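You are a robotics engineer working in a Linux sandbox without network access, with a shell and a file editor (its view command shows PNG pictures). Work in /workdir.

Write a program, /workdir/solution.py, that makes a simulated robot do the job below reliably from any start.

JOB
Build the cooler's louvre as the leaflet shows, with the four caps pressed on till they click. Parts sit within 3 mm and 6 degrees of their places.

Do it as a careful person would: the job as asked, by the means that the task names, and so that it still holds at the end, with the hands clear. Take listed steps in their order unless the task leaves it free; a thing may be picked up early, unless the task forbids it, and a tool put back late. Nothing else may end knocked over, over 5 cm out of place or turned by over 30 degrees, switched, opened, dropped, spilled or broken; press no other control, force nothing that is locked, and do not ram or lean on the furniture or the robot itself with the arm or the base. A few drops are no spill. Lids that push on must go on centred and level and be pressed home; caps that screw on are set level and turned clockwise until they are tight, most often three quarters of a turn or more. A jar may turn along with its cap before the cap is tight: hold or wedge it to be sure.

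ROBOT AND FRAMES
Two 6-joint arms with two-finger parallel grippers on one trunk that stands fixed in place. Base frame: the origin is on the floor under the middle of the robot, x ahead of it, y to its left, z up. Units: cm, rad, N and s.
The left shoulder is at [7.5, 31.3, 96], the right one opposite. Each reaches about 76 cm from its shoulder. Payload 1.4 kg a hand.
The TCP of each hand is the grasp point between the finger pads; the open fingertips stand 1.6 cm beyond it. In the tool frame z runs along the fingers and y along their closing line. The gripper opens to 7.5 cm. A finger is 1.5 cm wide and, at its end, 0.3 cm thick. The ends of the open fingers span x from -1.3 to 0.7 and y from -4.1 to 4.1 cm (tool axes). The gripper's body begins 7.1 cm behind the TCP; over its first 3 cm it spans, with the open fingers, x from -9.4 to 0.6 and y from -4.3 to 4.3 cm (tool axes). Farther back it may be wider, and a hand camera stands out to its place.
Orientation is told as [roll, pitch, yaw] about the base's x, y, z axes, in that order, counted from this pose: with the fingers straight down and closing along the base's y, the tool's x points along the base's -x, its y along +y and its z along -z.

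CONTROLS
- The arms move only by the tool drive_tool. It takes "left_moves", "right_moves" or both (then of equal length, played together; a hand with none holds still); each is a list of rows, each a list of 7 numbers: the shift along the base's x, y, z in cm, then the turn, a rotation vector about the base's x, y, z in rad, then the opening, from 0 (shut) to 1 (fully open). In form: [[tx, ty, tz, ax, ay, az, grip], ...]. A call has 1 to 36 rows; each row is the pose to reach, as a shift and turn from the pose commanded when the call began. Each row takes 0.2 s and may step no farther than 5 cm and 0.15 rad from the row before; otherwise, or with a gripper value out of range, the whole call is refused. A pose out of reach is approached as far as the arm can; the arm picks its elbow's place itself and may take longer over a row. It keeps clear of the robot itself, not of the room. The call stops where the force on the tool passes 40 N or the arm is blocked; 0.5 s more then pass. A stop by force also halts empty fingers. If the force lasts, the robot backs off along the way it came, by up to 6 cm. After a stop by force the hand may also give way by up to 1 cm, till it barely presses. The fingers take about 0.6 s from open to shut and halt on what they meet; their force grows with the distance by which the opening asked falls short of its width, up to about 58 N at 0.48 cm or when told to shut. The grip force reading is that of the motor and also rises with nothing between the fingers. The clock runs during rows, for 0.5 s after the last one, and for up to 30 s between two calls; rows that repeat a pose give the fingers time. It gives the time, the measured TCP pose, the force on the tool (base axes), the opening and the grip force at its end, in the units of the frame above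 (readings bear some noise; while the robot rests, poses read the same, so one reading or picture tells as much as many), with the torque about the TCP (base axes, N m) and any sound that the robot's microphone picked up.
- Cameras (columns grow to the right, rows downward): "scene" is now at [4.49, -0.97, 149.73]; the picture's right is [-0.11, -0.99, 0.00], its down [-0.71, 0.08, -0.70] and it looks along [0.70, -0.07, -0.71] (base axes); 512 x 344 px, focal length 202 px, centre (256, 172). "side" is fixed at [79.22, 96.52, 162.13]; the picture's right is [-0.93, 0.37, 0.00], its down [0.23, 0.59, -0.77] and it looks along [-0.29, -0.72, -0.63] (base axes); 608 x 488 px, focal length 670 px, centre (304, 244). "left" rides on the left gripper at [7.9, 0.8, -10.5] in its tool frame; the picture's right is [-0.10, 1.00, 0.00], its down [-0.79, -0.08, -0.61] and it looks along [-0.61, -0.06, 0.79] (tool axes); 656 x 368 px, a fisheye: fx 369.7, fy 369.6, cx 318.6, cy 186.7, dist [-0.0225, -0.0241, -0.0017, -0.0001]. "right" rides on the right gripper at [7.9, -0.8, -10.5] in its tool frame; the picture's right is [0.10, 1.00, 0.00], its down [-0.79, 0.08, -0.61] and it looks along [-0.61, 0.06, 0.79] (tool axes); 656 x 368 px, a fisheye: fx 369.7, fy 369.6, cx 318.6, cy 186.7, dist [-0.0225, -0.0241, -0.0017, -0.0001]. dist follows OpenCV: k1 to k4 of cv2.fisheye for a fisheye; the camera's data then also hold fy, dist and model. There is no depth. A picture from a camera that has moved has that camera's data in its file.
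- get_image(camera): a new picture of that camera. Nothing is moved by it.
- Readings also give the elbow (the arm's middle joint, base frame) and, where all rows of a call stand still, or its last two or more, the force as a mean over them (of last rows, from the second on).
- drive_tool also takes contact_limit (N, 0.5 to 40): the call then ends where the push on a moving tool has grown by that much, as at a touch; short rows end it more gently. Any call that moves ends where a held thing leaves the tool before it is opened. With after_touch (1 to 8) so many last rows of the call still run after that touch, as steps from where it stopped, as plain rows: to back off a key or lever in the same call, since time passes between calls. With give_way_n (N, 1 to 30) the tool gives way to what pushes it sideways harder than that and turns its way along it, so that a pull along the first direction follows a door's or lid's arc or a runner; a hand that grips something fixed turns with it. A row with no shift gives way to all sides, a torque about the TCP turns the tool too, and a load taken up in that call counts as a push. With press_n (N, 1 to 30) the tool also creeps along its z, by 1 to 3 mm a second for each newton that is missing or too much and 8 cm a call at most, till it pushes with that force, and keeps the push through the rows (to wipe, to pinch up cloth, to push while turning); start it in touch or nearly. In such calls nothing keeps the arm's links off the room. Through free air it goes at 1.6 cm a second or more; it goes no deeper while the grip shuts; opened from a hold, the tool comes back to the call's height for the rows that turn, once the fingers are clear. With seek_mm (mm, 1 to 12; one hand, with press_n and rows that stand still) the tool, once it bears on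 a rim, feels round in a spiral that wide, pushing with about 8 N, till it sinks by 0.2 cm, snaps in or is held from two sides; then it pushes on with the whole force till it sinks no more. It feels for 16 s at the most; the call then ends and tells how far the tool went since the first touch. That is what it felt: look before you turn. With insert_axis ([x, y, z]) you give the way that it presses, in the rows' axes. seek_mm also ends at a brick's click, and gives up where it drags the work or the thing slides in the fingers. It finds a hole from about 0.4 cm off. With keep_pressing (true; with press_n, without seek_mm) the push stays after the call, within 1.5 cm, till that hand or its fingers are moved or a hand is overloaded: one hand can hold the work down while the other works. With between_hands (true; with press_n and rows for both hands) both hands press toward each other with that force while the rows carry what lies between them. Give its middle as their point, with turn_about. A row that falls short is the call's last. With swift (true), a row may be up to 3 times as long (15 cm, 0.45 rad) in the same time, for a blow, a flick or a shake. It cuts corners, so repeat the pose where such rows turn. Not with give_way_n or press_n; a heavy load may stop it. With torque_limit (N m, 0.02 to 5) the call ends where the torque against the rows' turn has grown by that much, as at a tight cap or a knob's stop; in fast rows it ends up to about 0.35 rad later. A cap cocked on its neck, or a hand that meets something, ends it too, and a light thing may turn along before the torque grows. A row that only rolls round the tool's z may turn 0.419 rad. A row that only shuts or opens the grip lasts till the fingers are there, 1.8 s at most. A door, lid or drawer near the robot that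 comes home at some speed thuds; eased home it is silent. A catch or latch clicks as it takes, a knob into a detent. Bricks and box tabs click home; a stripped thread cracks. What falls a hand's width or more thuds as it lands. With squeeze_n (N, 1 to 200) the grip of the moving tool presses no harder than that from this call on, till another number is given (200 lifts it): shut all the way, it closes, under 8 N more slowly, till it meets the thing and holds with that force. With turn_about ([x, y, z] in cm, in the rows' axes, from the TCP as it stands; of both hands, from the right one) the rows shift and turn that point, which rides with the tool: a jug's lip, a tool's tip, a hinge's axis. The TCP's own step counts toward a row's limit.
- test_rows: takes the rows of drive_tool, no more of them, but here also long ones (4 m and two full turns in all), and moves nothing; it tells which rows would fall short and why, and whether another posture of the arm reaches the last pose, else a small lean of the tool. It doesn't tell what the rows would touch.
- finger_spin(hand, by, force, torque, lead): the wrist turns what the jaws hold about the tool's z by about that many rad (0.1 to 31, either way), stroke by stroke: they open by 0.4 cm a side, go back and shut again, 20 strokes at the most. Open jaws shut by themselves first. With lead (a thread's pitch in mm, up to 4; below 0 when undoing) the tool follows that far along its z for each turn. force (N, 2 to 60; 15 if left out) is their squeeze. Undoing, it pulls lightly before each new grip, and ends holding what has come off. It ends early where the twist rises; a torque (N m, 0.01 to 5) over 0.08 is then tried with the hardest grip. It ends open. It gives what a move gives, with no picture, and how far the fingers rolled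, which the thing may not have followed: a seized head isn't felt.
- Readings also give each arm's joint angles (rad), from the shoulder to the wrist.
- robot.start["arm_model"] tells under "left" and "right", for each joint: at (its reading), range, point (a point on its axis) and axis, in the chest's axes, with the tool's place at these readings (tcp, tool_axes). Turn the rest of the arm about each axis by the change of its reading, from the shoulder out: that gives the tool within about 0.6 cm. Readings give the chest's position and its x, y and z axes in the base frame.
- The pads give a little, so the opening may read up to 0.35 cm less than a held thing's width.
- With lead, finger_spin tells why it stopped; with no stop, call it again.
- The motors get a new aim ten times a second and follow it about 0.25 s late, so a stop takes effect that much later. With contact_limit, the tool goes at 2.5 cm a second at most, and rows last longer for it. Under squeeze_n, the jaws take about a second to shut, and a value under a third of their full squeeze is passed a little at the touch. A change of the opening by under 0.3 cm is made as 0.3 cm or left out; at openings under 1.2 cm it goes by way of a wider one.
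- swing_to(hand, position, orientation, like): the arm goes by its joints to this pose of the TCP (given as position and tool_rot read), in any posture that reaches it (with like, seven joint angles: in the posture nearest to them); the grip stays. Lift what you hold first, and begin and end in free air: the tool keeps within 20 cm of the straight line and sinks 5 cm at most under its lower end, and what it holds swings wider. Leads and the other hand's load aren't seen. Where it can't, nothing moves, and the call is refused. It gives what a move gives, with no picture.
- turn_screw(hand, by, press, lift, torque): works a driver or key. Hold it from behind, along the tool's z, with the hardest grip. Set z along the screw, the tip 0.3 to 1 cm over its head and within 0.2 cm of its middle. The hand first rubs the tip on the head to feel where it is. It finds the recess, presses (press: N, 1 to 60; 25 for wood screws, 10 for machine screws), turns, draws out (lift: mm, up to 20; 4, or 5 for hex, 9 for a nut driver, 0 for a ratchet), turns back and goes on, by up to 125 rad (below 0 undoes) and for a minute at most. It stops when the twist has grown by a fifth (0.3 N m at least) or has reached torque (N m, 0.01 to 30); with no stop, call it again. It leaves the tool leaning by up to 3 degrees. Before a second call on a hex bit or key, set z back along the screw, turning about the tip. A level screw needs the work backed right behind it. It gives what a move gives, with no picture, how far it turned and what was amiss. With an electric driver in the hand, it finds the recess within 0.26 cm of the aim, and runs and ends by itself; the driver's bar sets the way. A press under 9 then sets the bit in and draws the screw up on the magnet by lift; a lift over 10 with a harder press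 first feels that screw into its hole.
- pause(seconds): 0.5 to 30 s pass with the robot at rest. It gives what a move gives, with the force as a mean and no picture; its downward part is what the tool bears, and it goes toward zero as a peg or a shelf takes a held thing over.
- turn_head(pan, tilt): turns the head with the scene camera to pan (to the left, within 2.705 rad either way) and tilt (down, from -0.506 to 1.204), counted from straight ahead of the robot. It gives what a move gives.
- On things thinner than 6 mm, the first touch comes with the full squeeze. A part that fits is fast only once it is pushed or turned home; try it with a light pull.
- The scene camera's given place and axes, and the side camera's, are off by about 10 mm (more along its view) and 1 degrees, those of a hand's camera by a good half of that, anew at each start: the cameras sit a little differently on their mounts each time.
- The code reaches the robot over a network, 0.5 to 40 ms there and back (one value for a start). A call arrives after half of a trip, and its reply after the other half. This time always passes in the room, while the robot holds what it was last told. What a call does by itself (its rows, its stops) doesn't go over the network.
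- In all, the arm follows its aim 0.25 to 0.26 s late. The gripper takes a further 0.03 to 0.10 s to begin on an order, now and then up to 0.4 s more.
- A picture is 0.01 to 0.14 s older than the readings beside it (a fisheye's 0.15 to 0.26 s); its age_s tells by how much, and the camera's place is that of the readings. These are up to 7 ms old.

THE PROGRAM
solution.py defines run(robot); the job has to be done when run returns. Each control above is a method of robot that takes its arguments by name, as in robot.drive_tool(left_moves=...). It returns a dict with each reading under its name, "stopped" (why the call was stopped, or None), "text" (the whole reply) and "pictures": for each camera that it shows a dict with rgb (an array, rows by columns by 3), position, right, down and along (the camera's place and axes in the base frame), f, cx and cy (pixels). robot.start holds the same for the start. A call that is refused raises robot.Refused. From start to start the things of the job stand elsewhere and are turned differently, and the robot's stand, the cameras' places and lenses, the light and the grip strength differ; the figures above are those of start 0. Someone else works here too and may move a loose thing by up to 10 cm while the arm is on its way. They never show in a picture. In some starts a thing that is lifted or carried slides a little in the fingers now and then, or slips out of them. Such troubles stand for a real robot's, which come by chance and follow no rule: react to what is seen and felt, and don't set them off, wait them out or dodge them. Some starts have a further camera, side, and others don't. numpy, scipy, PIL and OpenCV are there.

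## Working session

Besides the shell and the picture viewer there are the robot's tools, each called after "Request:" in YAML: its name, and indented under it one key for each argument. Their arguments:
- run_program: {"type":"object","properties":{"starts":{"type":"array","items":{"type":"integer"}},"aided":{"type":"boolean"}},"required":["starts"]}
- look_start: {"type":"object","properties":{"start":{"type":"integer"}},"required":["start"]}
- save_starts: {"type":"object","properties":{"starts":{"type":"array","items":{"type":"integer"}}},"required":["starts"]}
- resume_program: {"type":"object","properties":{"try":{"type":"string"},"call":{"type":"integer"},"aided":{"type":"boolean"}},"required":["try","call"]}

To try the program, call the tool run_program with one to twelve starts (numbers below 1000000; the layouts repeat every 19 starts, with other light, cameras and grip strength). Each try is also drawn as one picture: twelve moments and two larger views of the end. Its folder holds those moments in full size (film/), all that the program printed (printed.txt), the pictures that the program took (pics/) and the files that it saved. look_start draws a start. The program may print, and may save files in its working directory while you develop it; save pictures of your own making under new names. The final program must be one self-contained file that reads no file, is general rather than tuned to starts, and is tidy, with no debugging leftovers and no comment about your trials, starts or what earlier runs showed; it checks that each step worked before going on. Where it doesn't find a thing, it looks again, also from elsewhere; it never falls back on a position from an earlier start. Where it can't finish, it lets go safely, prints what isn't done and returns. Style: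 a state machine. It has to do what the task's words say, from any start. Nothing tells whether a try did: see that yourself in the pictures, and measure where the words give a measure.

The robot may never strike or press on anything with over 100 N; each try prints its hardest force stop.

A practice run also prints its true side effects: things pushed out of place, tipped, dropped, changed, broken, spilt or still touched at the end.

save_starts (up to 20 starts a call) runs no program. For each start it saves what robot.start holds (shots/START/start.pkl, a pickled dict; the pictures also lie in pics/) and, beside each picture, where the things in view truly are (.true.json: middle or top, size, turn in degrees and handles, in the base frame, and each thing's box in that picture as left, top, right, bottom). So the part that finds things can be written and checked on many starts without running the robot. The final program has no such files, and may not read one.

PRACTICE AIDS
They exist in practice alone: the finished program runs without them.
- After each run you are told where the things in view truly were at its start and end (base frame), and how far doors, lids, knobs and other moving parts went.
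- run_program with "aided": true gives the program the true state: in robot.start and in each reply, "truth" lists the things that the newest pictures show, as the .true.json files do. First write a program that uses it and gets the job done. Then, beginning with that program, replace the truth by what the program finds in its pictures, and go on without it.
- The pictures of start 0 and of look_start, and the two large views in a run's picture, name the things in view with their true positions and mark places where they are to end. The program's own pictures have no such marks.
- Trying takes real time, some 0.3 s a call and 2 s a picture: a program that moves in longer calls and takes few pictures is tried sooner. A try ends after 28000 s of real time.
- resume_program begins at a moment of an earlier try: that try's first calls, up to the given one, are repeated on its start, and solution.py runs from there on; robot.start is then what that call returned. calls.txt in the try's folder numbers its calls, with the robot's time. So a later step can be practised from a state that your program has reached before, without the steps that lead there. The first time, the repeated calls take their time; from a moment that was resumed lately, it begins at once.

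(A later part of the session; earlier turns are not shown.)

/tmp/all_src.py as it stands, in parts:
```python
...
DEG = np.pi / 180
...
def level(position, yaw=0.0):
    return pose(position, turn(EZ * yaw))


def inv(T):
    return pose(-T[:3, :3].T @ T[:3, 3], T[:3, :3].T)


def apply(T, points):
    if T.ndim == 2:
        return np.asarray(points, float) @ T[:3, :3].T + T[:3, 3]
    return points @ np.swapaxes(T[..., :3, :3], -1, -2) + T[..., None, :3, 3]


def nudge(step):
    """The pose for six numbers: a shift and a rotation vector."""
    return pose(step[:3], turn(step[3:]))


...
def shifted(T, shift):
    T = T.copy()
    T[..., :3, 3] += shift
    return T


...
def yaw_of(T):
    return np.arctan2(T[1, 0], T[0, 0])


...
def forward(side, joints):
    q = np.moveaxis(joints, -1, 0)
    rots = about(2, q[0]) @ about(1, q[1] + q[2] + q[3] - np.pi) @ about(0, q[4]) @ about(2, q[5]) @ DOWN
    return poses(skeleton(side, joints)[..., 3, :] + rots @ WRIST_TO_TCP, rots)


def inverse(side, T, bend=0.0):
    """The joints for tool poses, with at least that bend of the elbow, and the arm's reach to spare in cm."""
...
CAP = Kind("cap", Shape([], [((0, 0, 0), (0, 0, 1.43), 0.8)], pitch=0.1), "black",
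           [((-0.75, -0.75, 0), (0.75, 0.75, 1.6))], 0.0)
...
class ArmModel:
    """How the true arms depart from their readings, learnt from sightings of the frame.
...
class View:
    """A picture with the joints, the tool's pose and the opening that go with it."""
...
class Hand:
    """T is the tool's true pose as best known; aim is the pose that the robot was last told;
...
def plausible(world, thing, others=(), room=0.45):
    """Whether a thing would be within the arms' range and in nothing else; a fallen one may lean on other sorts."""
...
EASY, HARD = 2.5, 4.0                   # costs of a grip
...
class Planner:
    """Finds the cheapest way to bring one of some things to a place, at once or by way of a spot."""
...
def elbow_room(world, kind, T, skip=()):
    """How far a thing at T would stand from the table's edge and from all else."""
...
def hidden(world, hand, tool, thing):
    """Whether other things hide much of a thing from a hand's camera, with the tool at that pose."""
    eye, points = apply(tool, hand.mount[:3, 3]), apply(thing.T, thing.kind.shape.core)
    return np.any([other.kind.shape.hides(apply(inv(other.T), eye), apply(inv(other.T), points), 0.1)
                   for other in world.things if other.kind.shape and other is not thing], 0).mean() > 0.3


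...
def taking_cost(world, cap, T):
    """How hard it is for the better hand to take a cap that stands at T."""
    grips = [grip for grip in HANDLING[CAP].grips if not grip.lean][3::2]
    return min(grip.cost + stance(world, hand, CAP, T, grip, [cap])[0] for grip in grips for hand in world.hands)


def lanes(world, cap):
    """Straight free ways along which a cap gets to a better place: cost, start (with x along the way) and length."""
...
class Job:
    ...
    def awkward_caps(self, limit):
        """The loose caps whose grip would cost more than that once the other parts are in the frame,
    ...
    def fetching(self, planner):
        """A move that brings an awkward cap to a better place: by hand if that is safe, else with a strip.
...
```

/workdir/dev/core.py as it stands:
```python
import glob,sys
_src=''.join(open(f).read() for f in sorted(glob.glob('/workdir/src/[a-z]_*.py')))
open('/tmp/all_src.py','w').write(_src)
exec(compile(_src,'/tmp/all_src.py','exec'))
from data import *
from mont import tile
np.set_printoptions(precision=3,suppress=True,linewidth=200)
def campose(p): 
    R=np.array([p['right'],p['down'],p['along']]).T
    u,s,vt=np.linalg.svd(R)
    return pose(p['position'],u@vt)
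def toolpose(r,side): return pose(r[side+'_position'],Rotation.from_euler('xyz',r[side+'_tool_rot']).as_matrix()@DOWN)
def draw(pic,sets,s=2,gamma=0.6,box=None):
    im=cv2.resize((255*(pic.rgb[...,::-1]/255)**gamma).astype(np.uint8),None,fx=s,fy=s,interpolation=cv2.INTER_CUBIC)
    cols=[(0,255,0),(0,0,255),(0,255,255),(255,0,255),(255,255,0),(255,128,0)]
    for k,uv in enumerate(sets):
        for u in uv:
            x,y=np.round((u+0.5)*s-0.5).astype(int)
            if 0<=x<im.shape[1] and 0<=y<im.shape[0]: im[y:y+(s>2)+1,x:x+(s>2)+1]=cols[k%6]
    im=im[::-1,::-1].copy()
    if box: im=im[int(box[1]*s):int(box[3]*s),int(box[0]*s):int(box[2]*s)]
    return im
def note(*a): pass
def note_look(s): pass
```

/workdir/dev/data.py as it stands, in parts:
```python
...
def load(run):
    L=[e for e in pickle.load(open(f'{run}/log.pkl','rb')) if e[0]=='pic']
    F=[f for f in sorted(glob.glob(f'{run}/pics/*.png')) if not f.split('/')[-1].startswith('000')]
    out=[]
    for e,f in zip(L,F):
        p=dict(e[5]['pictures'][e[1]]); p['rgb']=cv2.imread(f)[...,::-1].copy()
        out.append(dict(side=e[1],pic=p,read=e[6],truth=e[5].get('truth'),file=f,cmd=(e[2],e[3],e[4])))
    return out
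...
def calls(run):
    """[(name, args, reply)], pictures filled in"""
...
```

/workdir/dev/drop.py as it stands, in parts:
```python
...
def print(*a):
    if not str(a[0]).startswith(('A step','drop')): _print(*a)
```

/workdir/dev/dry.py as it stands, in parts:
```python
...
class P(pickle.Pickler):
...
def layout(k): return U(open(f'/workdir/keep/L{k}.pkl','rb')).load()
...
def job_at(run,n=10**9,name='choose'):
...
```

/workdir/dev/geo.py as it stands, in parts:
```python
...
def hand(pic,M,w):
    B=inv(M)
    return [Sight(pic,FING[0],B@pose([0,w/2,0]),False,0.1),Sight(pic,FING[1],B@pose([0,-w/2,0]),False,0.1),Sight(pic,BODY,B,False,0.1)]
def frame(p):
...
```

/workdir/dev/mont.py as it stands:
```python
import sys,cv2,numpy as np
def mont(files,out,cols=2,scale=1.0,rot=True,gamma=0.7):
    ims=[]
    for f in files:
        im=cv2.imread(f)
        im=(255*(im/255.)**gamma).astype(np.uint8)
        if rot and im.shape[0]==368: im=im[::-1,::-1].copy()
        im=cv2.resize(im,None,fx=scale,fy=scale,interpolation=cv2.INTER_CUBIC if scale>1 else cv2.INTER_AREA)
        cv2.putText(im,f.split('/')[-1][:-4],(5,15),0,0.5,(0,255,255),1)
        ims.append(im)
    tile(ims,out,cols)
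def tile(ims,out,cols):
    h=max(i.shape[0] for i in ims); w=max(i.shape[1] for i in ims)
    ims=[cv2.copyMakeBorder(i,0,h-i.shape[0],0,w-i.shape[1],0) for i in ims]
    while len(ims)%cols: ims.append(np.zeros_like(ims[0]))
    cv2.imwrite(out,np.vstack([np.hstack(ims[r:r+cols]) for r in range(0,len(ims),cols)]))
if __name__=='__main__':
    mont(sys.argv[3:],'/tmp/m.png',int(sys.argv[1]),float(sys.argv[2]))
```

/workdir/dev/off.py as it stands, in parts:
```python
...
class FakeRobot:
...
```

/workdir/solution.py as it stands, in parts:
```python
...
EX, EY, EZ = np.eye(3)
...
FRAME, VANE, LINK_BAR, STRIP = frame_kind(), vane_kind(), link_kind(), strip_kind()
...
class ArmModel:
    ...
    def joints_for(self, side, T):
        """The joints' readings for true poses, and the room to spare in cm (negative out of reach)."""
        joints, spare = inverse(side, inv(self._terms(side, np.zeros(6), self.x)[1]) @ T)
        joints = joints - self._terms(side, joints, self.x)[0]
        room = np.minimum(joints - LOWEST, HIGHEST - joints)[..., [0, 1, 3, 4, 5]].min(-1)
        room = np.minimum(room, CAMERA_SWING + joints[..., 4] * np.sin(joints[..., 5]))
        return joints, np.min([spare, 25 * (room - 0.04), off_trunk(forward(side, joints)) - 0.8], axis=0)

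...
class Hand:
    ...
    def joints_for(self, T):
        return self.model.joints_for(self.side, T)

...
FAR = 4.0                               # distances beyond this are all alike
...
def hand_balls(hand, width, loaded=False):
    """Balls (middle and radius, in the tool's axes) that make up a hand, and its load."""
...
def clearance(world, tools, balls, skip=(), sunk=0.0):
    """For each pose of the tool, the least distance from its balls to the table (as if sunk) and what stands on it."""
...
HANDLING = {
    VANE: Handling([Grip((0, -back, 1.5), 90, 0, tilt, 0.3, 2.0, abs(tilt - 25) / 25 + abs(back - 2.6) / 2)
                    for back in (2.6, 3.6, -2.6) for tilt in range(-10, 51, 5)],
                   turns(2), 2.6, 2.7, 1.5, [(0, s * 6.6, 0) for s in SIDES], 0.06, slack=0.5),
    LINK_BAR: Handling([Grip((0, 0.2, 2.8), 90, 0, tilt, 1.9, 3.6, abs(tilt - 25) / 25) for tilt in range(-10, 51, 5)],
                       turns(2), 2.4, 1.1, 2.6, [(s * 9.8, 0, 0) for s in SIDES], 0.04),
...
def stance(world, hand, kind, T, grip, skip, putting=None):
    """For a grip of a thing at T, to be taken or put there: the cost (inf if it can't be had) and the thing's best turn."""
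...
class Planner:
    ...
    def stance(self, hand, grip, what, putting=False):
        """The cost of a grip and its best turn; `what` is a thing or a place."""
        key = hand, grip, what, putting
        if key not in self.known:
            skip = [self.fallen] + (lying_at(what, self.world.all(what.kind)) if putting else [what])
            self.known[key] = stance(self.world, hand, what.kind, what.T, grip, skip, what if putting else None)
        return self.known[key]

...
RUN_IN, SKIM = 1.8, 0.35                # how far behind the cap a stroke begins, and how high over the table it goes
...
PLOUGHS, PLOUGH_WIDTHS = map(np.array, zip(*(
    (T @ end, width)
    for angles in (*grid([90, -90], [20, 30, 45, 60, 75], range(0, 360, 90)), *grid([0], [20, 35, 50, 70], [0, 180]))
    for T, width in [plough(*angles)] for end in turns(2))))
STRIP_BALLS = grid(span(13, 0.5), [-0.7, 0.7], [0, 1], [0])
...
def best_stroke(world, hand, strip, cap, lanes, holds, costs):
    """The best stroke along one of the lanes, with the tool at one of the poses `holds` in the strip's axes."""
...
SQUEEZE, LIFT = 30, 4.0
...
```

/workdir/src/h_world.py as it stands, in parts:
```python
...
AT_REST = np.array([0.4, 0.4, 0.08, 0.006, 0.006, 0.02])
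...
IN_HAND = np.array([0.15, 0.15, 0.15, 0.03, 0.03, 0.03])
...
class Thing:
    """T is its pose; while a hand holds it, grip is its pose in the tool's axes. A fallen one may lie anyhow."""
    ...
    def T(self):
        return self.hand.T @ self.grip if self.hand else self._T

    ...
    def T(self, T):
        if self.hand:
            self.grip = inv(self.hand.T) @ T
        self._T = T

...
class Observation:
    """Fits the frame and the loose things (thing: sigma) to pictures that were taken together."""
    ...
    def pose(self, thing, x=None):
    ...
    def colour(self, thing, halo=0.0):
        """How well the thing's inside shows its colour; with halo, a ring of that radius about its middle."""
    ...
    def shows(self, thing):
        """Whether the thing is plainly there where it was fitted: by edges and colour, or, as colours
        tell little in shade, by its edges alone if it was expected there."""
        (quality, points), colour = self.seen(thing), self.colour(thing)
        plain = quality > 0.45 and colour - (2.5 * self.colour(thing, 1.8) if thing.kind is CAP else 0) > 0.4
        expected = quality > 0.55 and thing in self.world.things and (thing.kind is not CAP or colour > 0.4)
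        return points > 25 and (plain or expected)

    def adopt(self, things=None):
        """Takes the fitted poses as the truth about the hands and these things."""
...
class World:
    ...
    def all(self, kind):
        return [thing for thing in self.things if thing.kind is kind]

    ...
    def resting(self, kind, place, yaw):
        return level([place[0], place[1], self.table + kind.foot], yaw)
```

View /tmp/m.png

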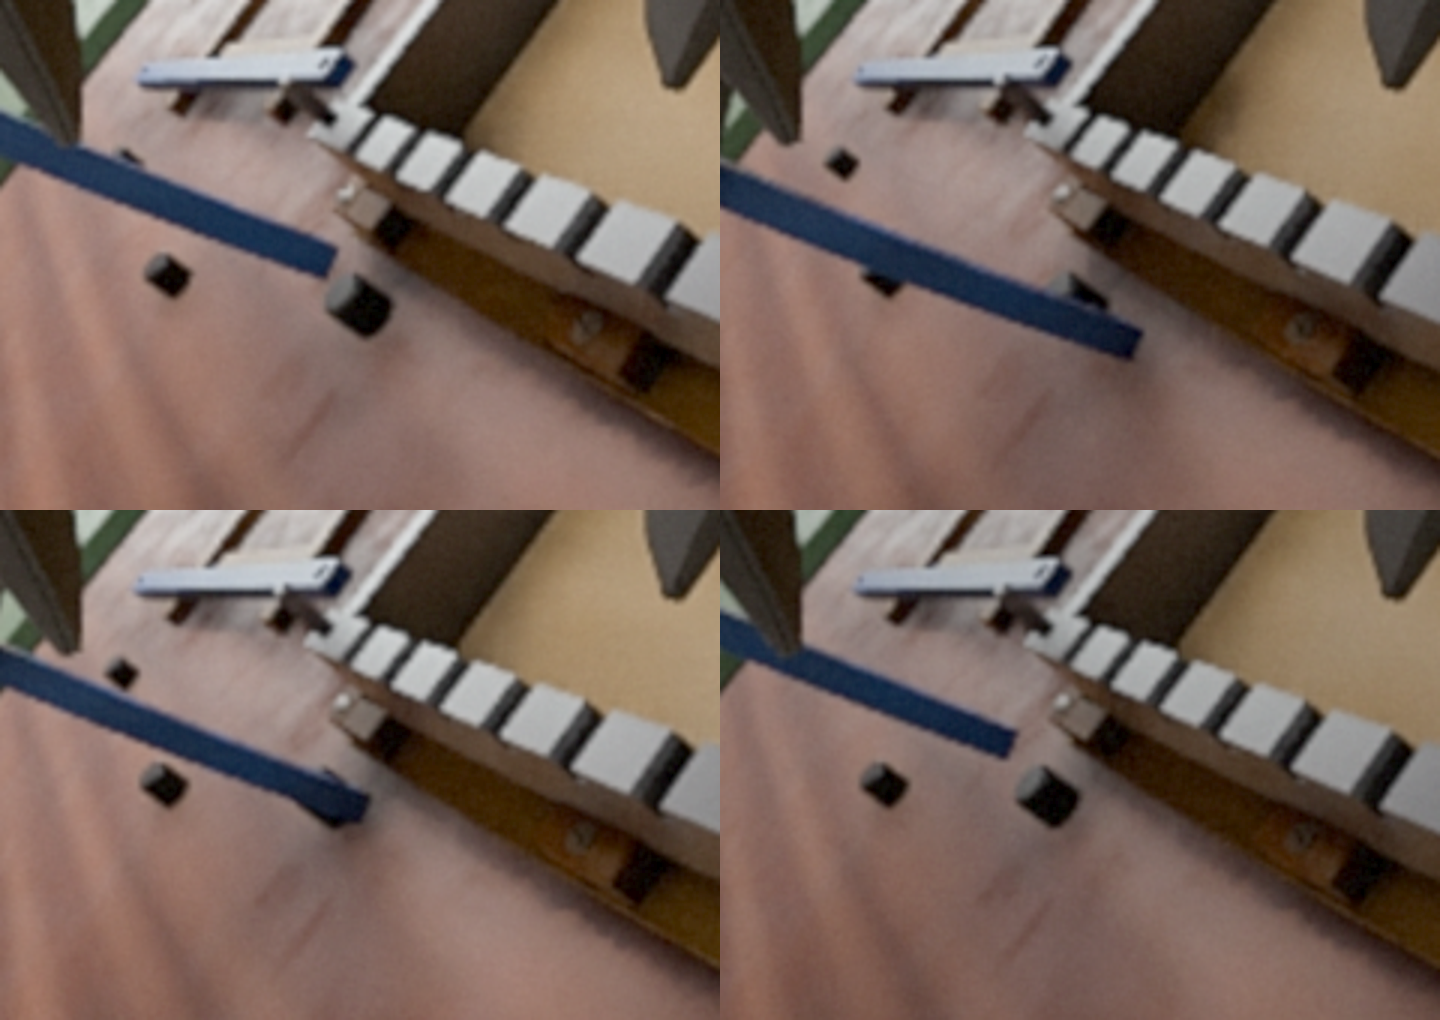

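```bash
cd /workdir && cat dev/off.py | head -70; grep -n "def plausible" -A14 src/i_find.py; grep -n "class View" -A30 src/*.py | head -60; cat runs/054_start210/pics/096_left.json | tr -d '\n ' | cut -c1-500; echo; ls runs/055_start210/pics | grep left.json | sed -n 10,30p | tr '\n' ' '
```

```text
"""offline stand-ins"""
from core import *
class FakeRobot:
    def __init__(s,start): s.start=start
def survey_world(s):
    st=pickle.load(open(f'/workdir/shots/{s}/start.pkl','rb')); W=World(FakeRobot(st)); H=dict(zip(('left','right'),W.hands)); views=[]
    for d in load(survey(s)):
        h=H[d['side']]; h.take(d['read']); views.append(View(h,d['pic']))
    for h in W.hands: h.take(st)
    return W,views
def show(obs,s=1.5,**k):
    ims=[]
    for v in obs.views:
        ims.append(draw(v.picture,[x.pixels(x.outline(obs.fit.sights,1500)[0]) for x in obs.fit.sights if x.used and x.picture is v.picture],s=s,**k))
    return ims
def run_world(run,upto=None):
    L=calls(run); W=World(FakeRobot(L[0][2])); H=dict(zip(('left','right'),W.hands)); views=[]
    for name,kw,r in L[1:upto]:
        if name=='drive_tool':
            for side,h in H.items():
                if side+'_moves' in kw: h.take(r)
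        if name=='get_image': views.append(View(H[kw['camera']],r['pictures'][kw['camera']]))
    for h in W.hands: h.take(L[0][2])
    return W,views
def ready(s):
    import os
    f=f'/tmp/r{s}.pkl'
    if os.path.exists(f): return pickle.load(open(f,'rb'))
    if s>18: W,V=run_world(f'../runs/009_start{s}'); V=V[:4]+V[8:12]
    else: W,V=survey_world(s)
    for h in W.hands: h.calibrate([h.first_view]+[v for v in V if v.hand is h][:2])
    for h in W.hands:
        vs=[v for v in V if v.hand is h]
        for v in vs: v.tool=h.pose_at(v.joints)
        find_frame(W,vs)
    anchor(W,V); anchor(W,V)
    tr=truth(s%19); t=tr['louvre frame'][0]; G=level([*t['centre'][:2],t['foot_top_z'][0]],t['yaw']*DEG)
    if G[:3,0]@W.frame.T[:3,0]<0: G=G@HALF_TURN
    G=G@inv(W.frame.T)
    for v in V: v.picture._responses={}; v.picture._likeness={}
    for h in W.hands: h.first_view=None; h.robot=None; h.reply=None
    W.frame.kind=None; pickle.dump((W,V,G,tr),open(f,'wb'))
    return W,V,G,tr
def get(s):
    W,V,G,tr=ready(s); W.frame.kind=FRAME; return W,V,G,tr
_CALLS={}
def snapshot(run,n):
    """the world, views and loose things at a look of a run"""
    run=f'/workdir/runs/{run}'
    if run not in _CALLS: _CALLS[run]=calls(run),pickle.load(open(run+'/snaps.pkl','rb'))
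    L,S=_CALLS[run]; s=S[n]; W=World(FakeRobot(L[0][2])); H=dict(zip(('left','right'),W.hands)); W.hands[0].model.x=s['model'].copy()
    for h,d in zip(W.hands,s['hands']): h.__dict__.update(d)
    K={k.name:k for k in (FRAME,VANE,LINK_BAR,STRIP,CAP,STAND,REST)}; T=[]
    for name,P,side,grip,known,seated in s['things']:
        t=Thing(K[name],P,Place(K[name],P,True) if seated else None); t.hand=H.get(side); t.grip=grip; T.append(t)
        if t.hand: t.hand.load=t
        if known: W.things.append(t)
    W.frame=W.all(FRAME)[0]
    V=[View(H[side],L[n-len(s['views'])+1+k][2]['pictures'][side]) for k,side in enumerate(s['views'])]
    return W,V,{T[i]:sg for i,sg in s['loose']}
def looks(run): return sorted(pickle.load(open(f'/workdir/runs/{run}/snaps.pkl','rb')))
310:def plausible(world, thing, others=(), room=0.45):
311-    """Whether a thing would be within the arms' range and in nothing else; a fallen one may lean on other sorts."""
312-    middle = thing.kind.hull.mean(0)
313-    if min(np.linalg.norm(thing.T[:2, 3] - base[:2]) for base in BASES.values()) > 80:
314-        return False
315-    spine = apply(thing.T, middle * np.array([[1, 1, 1], [1, 1, 1.8]]))
316-    return all(other.kind.distance(apply(inv(other.T), spine)).min() > room
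317-               for other in (*world.things, *others) if other.kind is thing.kind or not (thing.fallen or other.kind is REST))
318-
319-
src/g_hand.py:84:class View:
src/g_hand.py-85-    """A picture with the joints, the tool's pose and the opening that go with it."""
src/g_hand.py-86-
src/g_hand.py-87-    def __init__(self, hand, data):
src/g_hand.py-88-        self.hand, self.picture = hand, Picture(data)
src/g_hand.py-89-        self.joints, self.tool, self.width = hand.joints, hand.T, hand.width
src/g_hand.py-90-        self._free = None
src/g_hand.py-91-
src/g_hand.py-92-    @property
src/g_hand.py-93-    def camera(self):
src/g_hand.py-94-        return self.tool @ self.hand.mount
src/g_hand.py-95-
src/g_hand.py-96-    def gripper(self):
src/g_hand.py-97-        """The camera's own gripper, as things that hide."""
src/g_hand.py-98-        return gripper_sights(self.picture, inv(self.hand.mount), self.width)
src/g_hand.py-99-
src/g_hand.py-100-    def beside(self, sights, margin):
src/g_hand.py-101-        """For each pixel, 1 if it lies beside these shapes, else 0."""
src/g_hand.py-102-        size = self.picture.size
src/g_hand.py-103-        rays = 200 * self.picture.rays(grid(np.arange(1.5, size[1], 4), np.arange(1.5, size[0], 4))[:, ::-1])
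src/g_hand.py-104-        clear = np.prod([np.ones(len(rays))] + [~sight.hides(rays, margin) for sight in sights], 0)
src/g_hand.py-105-        return cv2.resize(np.float32(clear).reshape(size[::-1] // 4), None, fx=4, fy=4)
src/g_hand.py-106-
src/g_hand.py-107-    def free(self, pixels):
src/g_hand.py-108-        """Whether pixels lie in the picture and beside the gripper."""
src/g_hand.py-109-        if self._free is None:
src/g_hand.py-110-            self._free = self.beside(self.gripper(), 0.2)
src/g_hand.py-111-        return (self.picture.sample(self._free, pixels) > 0.99) & self.picture.inside(pixels)
src/g_hand.py-112-
src/g_hand.py-113-
src/g_hand.py-114-class Hand:
{"position":[62.04,32.31,91.16],"right":[0.6641,-0.2962,0.6865],"down":[-0.7349,-0.0898,0.6722],"along":[-0.1374,-0.951,-0.2772],"f":369.7,"cx":318.6,"cy":186.7,"fy":369.6,"dist":[-0.0225,-0.0241,-0.0017,-0.0001],"model":"fisheye","age_s":0.22}

066_left.json 071_left.json 075_left.json 080_left.json 086_left.json 092_left.json 096_left.json 111_left.json 117_left.json 121_left.json 131_left.json 137_left.json 142_left.json 146_left.json 151_left.json 154_left.json 159_left.json 163_left.json 166_left.json 168_left.json 175_left.json 
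```

```bash
cd /workdir/dev && sed -n 110,163p ../src/h_world.py; cat > t89.py <<'E'
from dry import *
import core,json
from PIL import Image
core.note=lambda *a:None
def pic(run,n):
    d=json.load(open(f'/workdir/runs/{run}/pics/{n}.json')); d['rgb']=np.array(Image.open(f'/workdir/runs/{run}/pics/{n}.png').convert('RGB')); return d
def cam(d): return pose(d['position'],np.array([d['right'],d['down'],d['along']]).T)
J=job_at('055_start210',87,'sweep'); W=J.world; H=dict(zip(('left','right'),W.hands))
st=calls('/workdir/runs/055_start210')[0][2]
M={s:inv(forward(s,np.array(layout(0).hands[0].first_view.joints)*0+Hand(FakeRobot(st),s,ArmModel()).joints))@cam(st['pictures'][s]) for s in H}
cap=min(W.all(CAP),key=lambda c:np.linalg.norm(c.T[:2,3]-[66,2.5])); strip=J.move.thing
along=level((0,0,0),-82.57*DEG)[:3,0]
for n,ahead,doubt in ((75,0,1),(81,0,1),(85,0,1),(95,2.5,2.5),(100,0,1),(100,0,4)):
    V=[]
    for k,s in enumerate(('right','left')):
        d=pic('054_start210',f'{n+k:03d}_{s}'); h=H[s]; j=inverse(s,cam(d)@inv(M[s]))[0]
        if np.abs(j-h.joints).max()>.3: h.residual=np.eye(4)
        h.joints=j; V.append(View(h,d))
    cap.T=shifted(cap.T,ahead*along)
    seen=Observation(W,V,{strip:IN_HAND,cap:AT_REST*[doubt,doubt,1,1,1,1]},wide=1.5)
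    seen.adopt([t for t in (strip,cap) if seen.shows(t)]); cap.T=W.resting(CAP,cap.T[:3,3],0.)
    print(n,apply(inv(W.frame.T),cap.T[:3,3]),seen.shows(cap),np.round(seen.seen(cap),2),round(seen.colour(cap),2),'hidden',hidden(W,H['left'],H['left'].T,cap),'plaus',plausible(W,Thing(CAP,cap.T)) ,'room',round(elbow_room(W,CAP,cap.T,[cap]),2),np.round(seen.seen(strip),2))
E
python3 t89.py
```

```text
    def _block(self, n):
        return self.sigma * (np.arange(len(self.sigma)) // 6 == n)

    def _anchor(self, x, n):
        """Sets one camera by the frame and what sits in it, if enough of them shows."""
        used = {(self.views[n], thing) for thing in self.landmarks}
        sights = self.scene(x, used)
        if sum(len(sight.outline(sights)[0]) for sight in sights if sight.used) < 90:
            return x
        block = np.eye(len(x))[6 * n:6 * n + 6]
        rest, best = x - block.T @ block @ x, None
        for scale in (1, 3):
            found = home_in(lambda y: self.scene(y, used), x, self._block(n) * scale, 4000 * scale)
            fit = Fit(lambda y: self.scene(rest + y @ block, used), self.sigma[:6] * scale, block @ found, (5, 4, 3))
            best = max(fit, best or fit, key=lambda fit: fit.quality)
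            if best.quality > 0.58:
                break
        if best.quality < 0.42:
            return x
        self.anchors |= used
        return rest + best.x @ block

    def tool(self, view, x=None):
        n = self.views.index(view)
        return view.tool @ nudge((self.x if x is None else x)[6 * n:6 * n + 6])

    def pose(self, thing, x=None):
        x = self.x if x is None else x
        T = self.poses[thing]
        for view in self.views:
            if thing.hand is view.hand:
                T = self.tool(view, x) @ thing.grip
        if thing in self.loose:
            n, pivot = len(self.views) + self.loose.index(thing), 0.75 * thing.kind.hull[-1, 2] * EZ
            T = T @ pose(pivot) @ nudge(x[6 * n:6 * n + 6]) @ pose(-pivot)
        return T

    def scene(self, x, used):
        sights = []
        placed = {thing: self.pose(thing, x) for thing in self.shown}
        tools = {**self.tools, **{view.hand: self.tool(view, x) for view in self.views}}
        for view in self.views:
            back = inv(self.tool(view, x) @ view.hand.mount)
            for thing, T in placed.items():
                look = (None, LANDMARK[thing.kind]) if thing in self.landmarks else (thing.kind.colour, 1.0)
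                sights.append(Sight(view.picture, thing.kind.shape, back @ T, (view, thing) in used, 0.03, *look))
                sights[-1].key = view, thing
            sights += view.gripper()
            other = self.world.other(view.hand)
            if view.joints is view.hand.joints:
                sights += gripper_sights(view.picture, back @ tools[other], other.width)
                sights.append(Sight(view.picture, BODY_SHAPE, back @ tools[other], False, 0.2))
        return sights

75 [10.794 11.499 -0.6  ] True [ 0.75 88.  ] 0.93 hidden False plaus False room 0.91 [  0.96 748.  ]
81 [10.794 11.499 -0.6  ] False [ 0.78 44.  ] 0.0 hidden True plaus False room 0.91 [  0.91 770.  ]
85 [10.701 11.505 -0.6  ] True [ 0.78 44.  ] 0.68 hidden True plaus False room 0.91 [  0.92 372.  ]
95 [13.201 11.505 -0.6  ] False [ 0.9 45. ] 0.24 hidden True plaus False room 0.91 [  0.9 757. ]
100 [12.946 11.559 -0.6  ] True [ 0.79 85.  ] 0.94 hidden False plaus False room 0.97 [  0.97 774.  ]
100 [12.901 11.558 -0.6  ] True [ 0.79 85.  ] 0.94 hidden False plaus False room 0.96 [  0.97 771.  ]
```

```bash
cd /workdir/dev && cat > t90.py <<'E'
from dry import *
import core
core.note=lambda *a:None
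def probe(J,cap,p):
    W=J.world; t0=time.time(); cap.T=W.resting(CAP,apply(W.frame.T,np.array([*p,0.])),0.)
    aw=[c for c,t in J.awkward_caps(EASY) if t is cap]; ah=[c for c,t in J.awkward_caps(HARD) if t is cap]
    ways=lanes(W,cap); m=J.fetching(Planner(W,[]))
    print(p,'now %.1f'%taking_cost(W,cap,cap.T),'awk',len(aw),len(ah),'lanes',len(ways),[(round(float(c),1),round(yaw_of(l)/DEG),float(n)) for c,l,n in ways[:3]],'->',m and (m.thing.kind.name,m.thing is cap,m.hand.side,round(float(m.cost),1),m.sweeps and float(m.stroke.length)),round(time.time()-t0),flush=True)
if __name__=='__main__':
    J=job_at('055_start210',81); J.move=None; cap=min(J.world.all(CAP),key=lambda c:np.linalg.norm(c.T[:2,3]-[66,2.5]))
    print([c.T[:2,3] for c in J.world.all(CAP)])
    for p in eval(sys.argv[1]): probe(J,cap,p)
E
(python3 t90.py "[(10.8,11.5),(12.6,11.5),(12.9,11.56),(13.2,11.5)]" > /tmp/a.txt 2>&1 &) ; python3 t90.py "[(13.5,11.5),(13.9,11.5),(14.5,11.5),(13,11.2)]"; sleep 20; cat /tmp/a.txt
```

```text
[array([ 72.314, -28.284]), array([ 71.384, -13.278]), array([ 39.438, -19.892]), array([65.929,  2.505])]
(13.5, 11.5) now inf awk 1 1 lanes 21 [(1.7, -53, 3.0), (1.8, -83, 4.5), (1.8, -68, 4.5)] -> ('keeper strip', False, 'right', 7.3, 4.5) 24
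(13.9, 11.5) now inf awk 1 1 lanes 17 [(1.6, -68, 3.0), (1.7, -83, 3.0), (1.7, -53, 3.0)] -> ('keeper strip', False, 'right', 7.2, 3.0) 21
(14.5, 11.5) now inf awk 1 1 lanes 19 [(1.6, -98, 3.0), (1.6, -83, 3.0), (1.6, -68, 3.0)] -> ('keeper strip', False, 'right', 7.1, 3.0) 22
(13, 11.2) now inf awk 1 1 lanes 21 [(1.8, -53, 3.0), (1.8, -83, 4.5), (1.8, -68, 4.5)] -> ('keeper strip', False, 'right', 8.0, 4.5) 26
[array([ 72.314, -28.284]), array([ 71.384, -13.278]), array([ 39.438, -19.892]), array([65.929,  2.505])]
(10.8, 11.5) now inf awk 1 1 lanes 22 [(1.9, 67, 4.5), (2.0, 67, 6.0), (2.0, 37, 4.5)] -> ('keeper strip', False, 'right', 7.5, 6.0) 25
(12.6, 11.5) now inf awk 1 1 lanes 22 [(1.8, -68, 4.5), (1.8, -83, 4.5), (2.0, -53, 3.0)] -> ('keeper strip', False, 'right', 7.3, 4.5) 24
(12.9, 11.56) now inf awk 1 1 lanes 20 [(1.8, -83, 4.5), (1.8, -68, 4.5), (1.9, -53, 3.0)] -> ('keeper strip', False, 'right', 7.2, 4.5) 23
(13.2, 11.5) now inf awk 1 1 lanes 21 [(1.8, -83, 4.5), (1.8, -68, 4.5), (1.8, -53, 3.0)] -> ('keeper strip', False, 'right', 7.3, 4.5) 24
```

```bash
cd /workdir/dev && cat > t91.py <<'E'
from dry import *
import core
core.note=lambda *a:None
def margins(J,cap):
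    W=J.world; P=Planner(W,[]); grips=HANDLING[STRIP].grips; ways=lanes(W,cap); holds=np.array([g.T for g in grips])
    for strip in W.all(STRIP):
      for hand in W.hands:
        costs=np.array([P.cost(hand,g)+P.stance(hand,g,strip)[0] for g in grips]); able=np.nonzero(np.isfinite(costs))[0]; print(hand.side,strip.T[:2,3],'able',len(able),'min',costs.min().round(1))
        if not len(able): continue
        balls=hand_balls(hand,1.7); out=[]
        for cost,lane,length in ways:
            steps=np.linspace(-RUN_IN,length,int(length/1.5)+3); strips=np.array([lane@pose(s*EX) for s in steps])[:,None]@PLOUGHS
            free=clearance(W,strips,STRIP_BALLS,[strip,cap],FAR).min(0); tools=strips[:,:,None]@holds[able]
            joints,room=hand.joints_for(np.array([shifted(tools[k],r*EZ) for k in (0,-1) for r in (0,LIFT)])); room=room.min(0)
            ok=(room>1)&(free>.3)[:,None]
            s=best_stroke(W,hand,strip,cap,[(cost,lane,length)],holds,costs)
            out.append(f"{yaw_of(lane)/DEG:.0f}/{length}: f{(free>.3).sum()} r{(room>1).sum()} ok{ok.sum()} {s.cost if s else np.inf:.1f}")
        print('  ',' | '.join(out))
if __name__=='__main__':
    J=job_at('055_start210',81); J.move=None; W=J.world; cap=min(J.world.all(CAP),key=lambda c:np.linalg.norm(c.T[:2,3]-[66,2.5]))
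    cap.T=W.resting(CAP,apply(W.frame.T,np.array([12.9,11.56,0.])),0.); margins(J,cap)
E
python3 t91.py; cd ..; diff runs/054_start210/solution.py keep/sol_final2.py && echo same; tail -60 runs/054_start210/calls.txt | tr '\n' ';' | cut -c1-1500
```

```text
left [ 59.109 -23.295] able 0 min inf
right [ 59.109 -23.295] able 148 min 1.4
   -83/4.5: f40 r489 ok328 7.2 | -68/4.5: f0 r444 ok0 inf | -53/3.0: f0 r485 ok0 inf | -68/3.0: f0 r455 ok0 inf | -38/4.5: f0 r478 ok0 inf | 82/7.5: f32 r428 ok211 10.0 | -53/6.0: f0 r401 ok0 inf | 67/6.0: f0 r538 ok0 inf | 52/6.0: f0 r690 ok0 inf | 67/7.5: f0 r466 ok0 inf | 52/4.5: f0 r790 ok0 inf | 82/6.0: f32 r473 ok239 10.2 | -38/6.0: f0 r452 ok0 inf | 37/4.5: f0 r893 ok0 inf | -23/4.5: f0 r522 ok0 inf | 97/12.0: f40 r321 ok189 10.4 | 97/13.5: f40 r296 ok166 10.8 | -83/3.0: f40 r494 ok332 8.6 | 37/3.0: f0 r1034 ok0 inf | -23/6.0: f0 r483 ok0 inf
left [ 64.224 -21.977] able 0 min inf
right [ 64.224 -21.977] able 82 min 2.8
   -83/4.5: f40 r252 ok223 8.5 | -68/4.5: f0 r280 ok0 inf | -53/3.0: f0 r320 ok0 inf | -68/3.0: f0 r283 ok0 inf | -38/4.5: f0 r236 ok0 inf | 82/7.5: f32 r191 ok106 10.9 | -53/6.0: f0 r247 ok0 inf | 67/6.0: f0 r315 ok0 inf | 52/6.0: f0 r430 ok0 inf | 67/7.5: f0 r267 ok0 inf | 52/4.5: f0 r507 ok0 inf | 82/6.0: f32 r219 ok116 11.2 | -38/6.0: f0 r217 ok0 inf | 37/4.5: f0 r542 ok0 inf | -23/4.5: f0 r252 ok0 inf | 97/12.0: f40 r125 ok117 10.4 | 97/13.5: f40 r112 ok105 10.8 | -83/3.0: f40 r254 ok225 9.9 | 37/3.0: f0 r680 ok0 inf | -23/6.0: f0 r226 ok0 inf
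same
454 1257.3 s get_image;455 1260.8 s drive_tool;456 1260.9 s get_image;457 1262.6 s drive_tool;458 1264.3 s drive_tool;459 1266.0 s drive_tool;460 1270.5 s drive_tool;461 1275.3 s drive_tool;462 1280.5 s drive_tool;463 1280.5 s get_image;464 1280.5 s get_image;465 1287.5 s drive_tool;466 1290.9 s drive_tool;467 1294.2 s drive_tool;468 1294.2 s get_image;469 1294.2 s get_image;470 1297.6 s drive_tool;471 1297.6 s get_image;472 1297.6 s get_image;473 1300.9 s drive_tool;474 1302.4 s drive_tool;475 1304.0 s drive_tool;476 1305.9 s drive_tool;477 1307.0 s drive_tool;478 1309.5 s drive_tool;479 1309.5 s get_image;480 1309.5 s get_image;481 1320.0 s drive_tool;482 1320.0 s get_image;483 1323.5 s drive_tool;484 1323.5 s get_image;485 1325.3 s drive_tool;486 1327.0 s drive_tool;487 1328.7 s drive_tool;488 1332.8 s drive_tool;489 1337.3 s drive_tool;490 1337.3 s get_image;491 1337.3 s get_image;492 1348.0 s drive_tool;493 1351.3 s drive_tool;494 1354.6 s drive_tool;495 1358.0 s drive_tool;496 1361.3 s drive_tool;497 1364.6 s drive_tool;498 1364.6 s get_image;499 1364.6 s get_image;500 1369.5 s drive_tool;501 1370.4 s drive_tool;502 1370.4 s get_image;503 1370.5 s get_image;504 1379.8 s drive_tool;505 1381.4 s drive_tool;506 1382.9 s drive_tool;507 1384.8 s drive_tool;508 1385.9 s drive_tool;509 1388.5 s drive_tool;510 1388.5 s get_image;511 1388.5 s get_image;512 1405.2 s drive_tool;513 1410.4 s drive_tool;
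```

View /workdir/runs/054_start210/film.png

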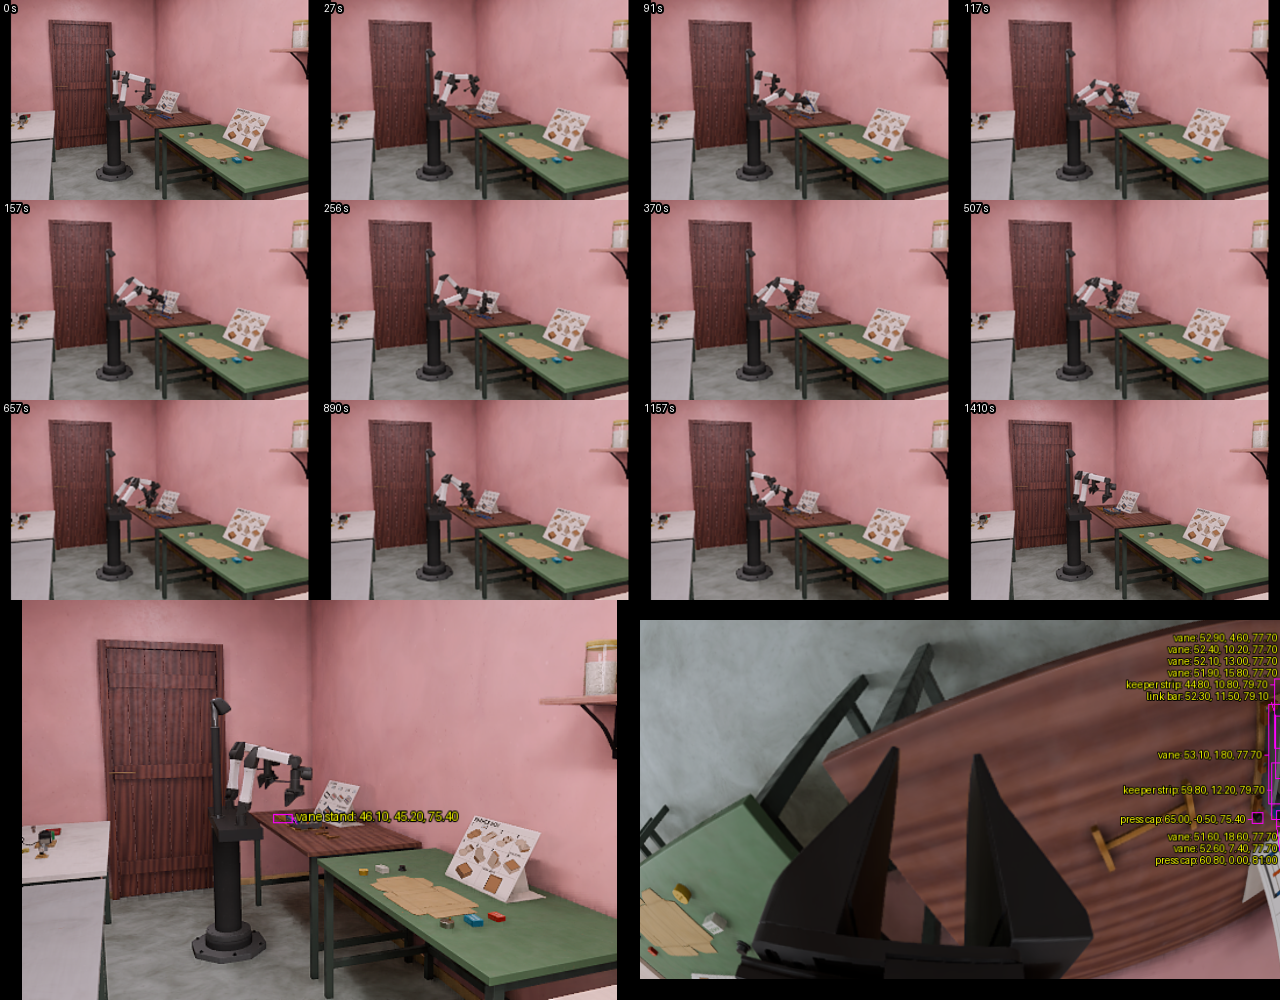

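```bash
cd /workdir/dev && cat > t92.py <<'E'
from dry import *
import core,json
from PIL import Image
core.note=lambda *a:None
def pic(run,n):
    d=json.load(open(f'/workdir/runs/{run}/pics/{n}.json')); d['rgb']=np.array(Image.open(f'/workdir/runs/{run}/pics/{n}.png').convert('RGB')); return d
def cam(d): return pose(d['position'],np.array([d['right'],d['down'],d['along']]).T)
st=calls('/workdir/runs/055_start210')[0][2]
M={s:inv(forward(s,Hand(FakeRobot(st),s,ArmModel()).joints))@cam(st['pictures'][s]) for s in ('left','right')}
rng=np.random.default_rng(int(sys.argv[1]))
for trial in range(7):
  J=job_at('055_start210',87,'sweep'); W=J.world; H=dict(zip(('left','right'),W.hands))
  cap=min(W.all(CAP),key=lambda c:np.linalg.norm(c.T[:2,3]-[66,2.5])); strip=J.move.thing
  along=level((0,0,0),-82.57*DEG)[:3,0]; out=[]
  for n,ahead,doubt in ((75,0,1),(81,0,1),(85,0,1),(95,2.5,2.5),(100,0,1)):
    V=[]
    for k,s in enumerate(('right','left')):
        d=pic('054_start210',f'{n+k:03d}_{s}'); h=H[s]; j=inverse(s,cam(d)@inv(M[s]))[0]
        if np.abs(j-h.joints).max()>.3: h.residual=nudge(rng.normal(size=6)*[.1,.1,.1,.003,.003,.003])
        h.joints=j; V.append(View(h,d))
    cap.T=shifted(cap.T,ahead*along+rng.normal(size=3)*[.05,.05,0])
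    seen=Observation(W,V,{strip:IN_HAND,cap:AT_REST*[doubt,doubt,1,1,1,1]},wide=1.5)
    seen.adopt([t for t in (strip,cap) if seen.shows(t)]); cap.T=W.resting(CAP,cap.T[:3,3],0.)
    out.append(f"{apply(inv(W.frame.T),cap.T[:3,3])[:2].round(1)}{'S' if seen.shows(cap) else '-'}{'h' if hidden(W,H['left'],H['left'].T,cap) else ''} q{seen.seen(cap)[0]:.2f} c{seen.colour(cap):.2f}")
  print(*out,flush=True)
E
(python3 t92.py 1 > /tmp/a.txt 2>&1 &) ; python3 t92.py 2; sleep 3; cat /tmp/a.txt
```

```text
[10.8 11.5]S q0.75 c0.93 [10.8 11.5]-h q0.80 c0.00 [10.7 11.5]Sh q0.78 c0.68 [13.2 11.5]-h q0.90 c0.25 [12.9 11.6]S q0.79 c0.94
[10.8 11.5]S q0.74 c0.93 [10.8 11.5]-h q0.78 c0.00 [10.7 11.5]Sh q0.77 c0.68 [13.1 11.4]-h q0.90 c0.25 [12.9 11.6]S q0.79 c0.94
[10.8 11.5]S q0.74 c0.93 [10.7 11.5]-h q0.84 c0.00 [10.7 11.5]Sh q0.79 c0.68 [13.2 11.4]-h q0.90 c0.30 [12.9 11.6]S q0.79 c0.94
[10.8 11.5]S q0.75 c0.93 [10.8 11.5]-h q0.80 c0.00 [10.7 11.5]Sh q0.78 c0.68 [13.2 11.5]-h q0.86 c0.36 [12.9 11.6]S q0.79 c0.94
[10.8 11.5]S q0.75 c0.93 [10.8 11.5]-h q0.80 c0.00 [10.7 11.5]Sh q0.78 c0.68 [13.2 11.5]-h q0.87 c0.23 [13.  11.6]S q0.79 c0.94
[10.8 11.5]S q0.75 c0.93 [10.8 11.4]-h q0.80 c0.00 [10.7 11.5]Sh q0.76 c0.68 [13.2 11.5]-h q0.89 c0.36 [12.9 11.6]S q0.79 c0.94
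[10.8 11.5]S q0.74 c0.93 [10.9 11.5]-h q0.78 c0.00 [10.7 11.5]Sh q0.77 c0.68 [12.8  8.9]S q0.75 c0.49 [13.   8.9]S q0.68 c0.42
[10.8 11.5]S q0.75 c0.93 [10.8 11.5]-h q0.80 c0.00 [10.7 11.5]Sh q0.77 c0.68 [13.1 11.5]-h q0.90 c0.27 [12.9 11.6]S q0.79 c0.94
[10.8 11.5]S q0.75 c0.93 [10.8 11.5]-h q0.78 c0.00 [10.7 11.5]Sh q0.77 c0.68 [12.9  8.9]S q0.74 c0.47 [13.   8.9]S q0.66 c0.42
[10.8 11.5]S q0.75 c0.93 [10.7 11.5]-h q0.80 c0.00 [10.7 11.5]Sh q0.75 c0.68 [12.8  8.9]S q0.76 c0.48 [13.   8.9]S q0.68 c0.42
[10.8 11.5]S q0.74 c0.93 [10.8 11.5]-h q0.80 c0.00 [10.7 11.5]Sh q0.77 c0.68 [13.2 11.5]-h q0.87 c0.25 [12.9 11.6]S q0.79 c0.94
[10.8 11.5]S q0.75 c0.93 [10.7 11.5]-h q0.80 c0.00 [10.7 11.5]Sh q0.78 c0.68 [12.9  8.9]S q0.75 c0.47 [13.   8.9]S q0.65 c0.42
[10.8 11.5]S q0.75 c0.93 [10.8 11.5]-h q0.80 c0.00 [10.7 11.5]Sh q0.77 c0.68 [13.2 11.4]-h q0.85 c0.24 [12.9 11.6]S q0.79 c0.94
[10.8 11.5]S q0.75 c0.93 [10.7 11.4]-h q0.80 c0.00 [10.7 11.5]Sh q0.78 c0.68 [13.2 11.7]-h q0.90 c0.25 [12.9 11.6]S q0.79 c0.94
```

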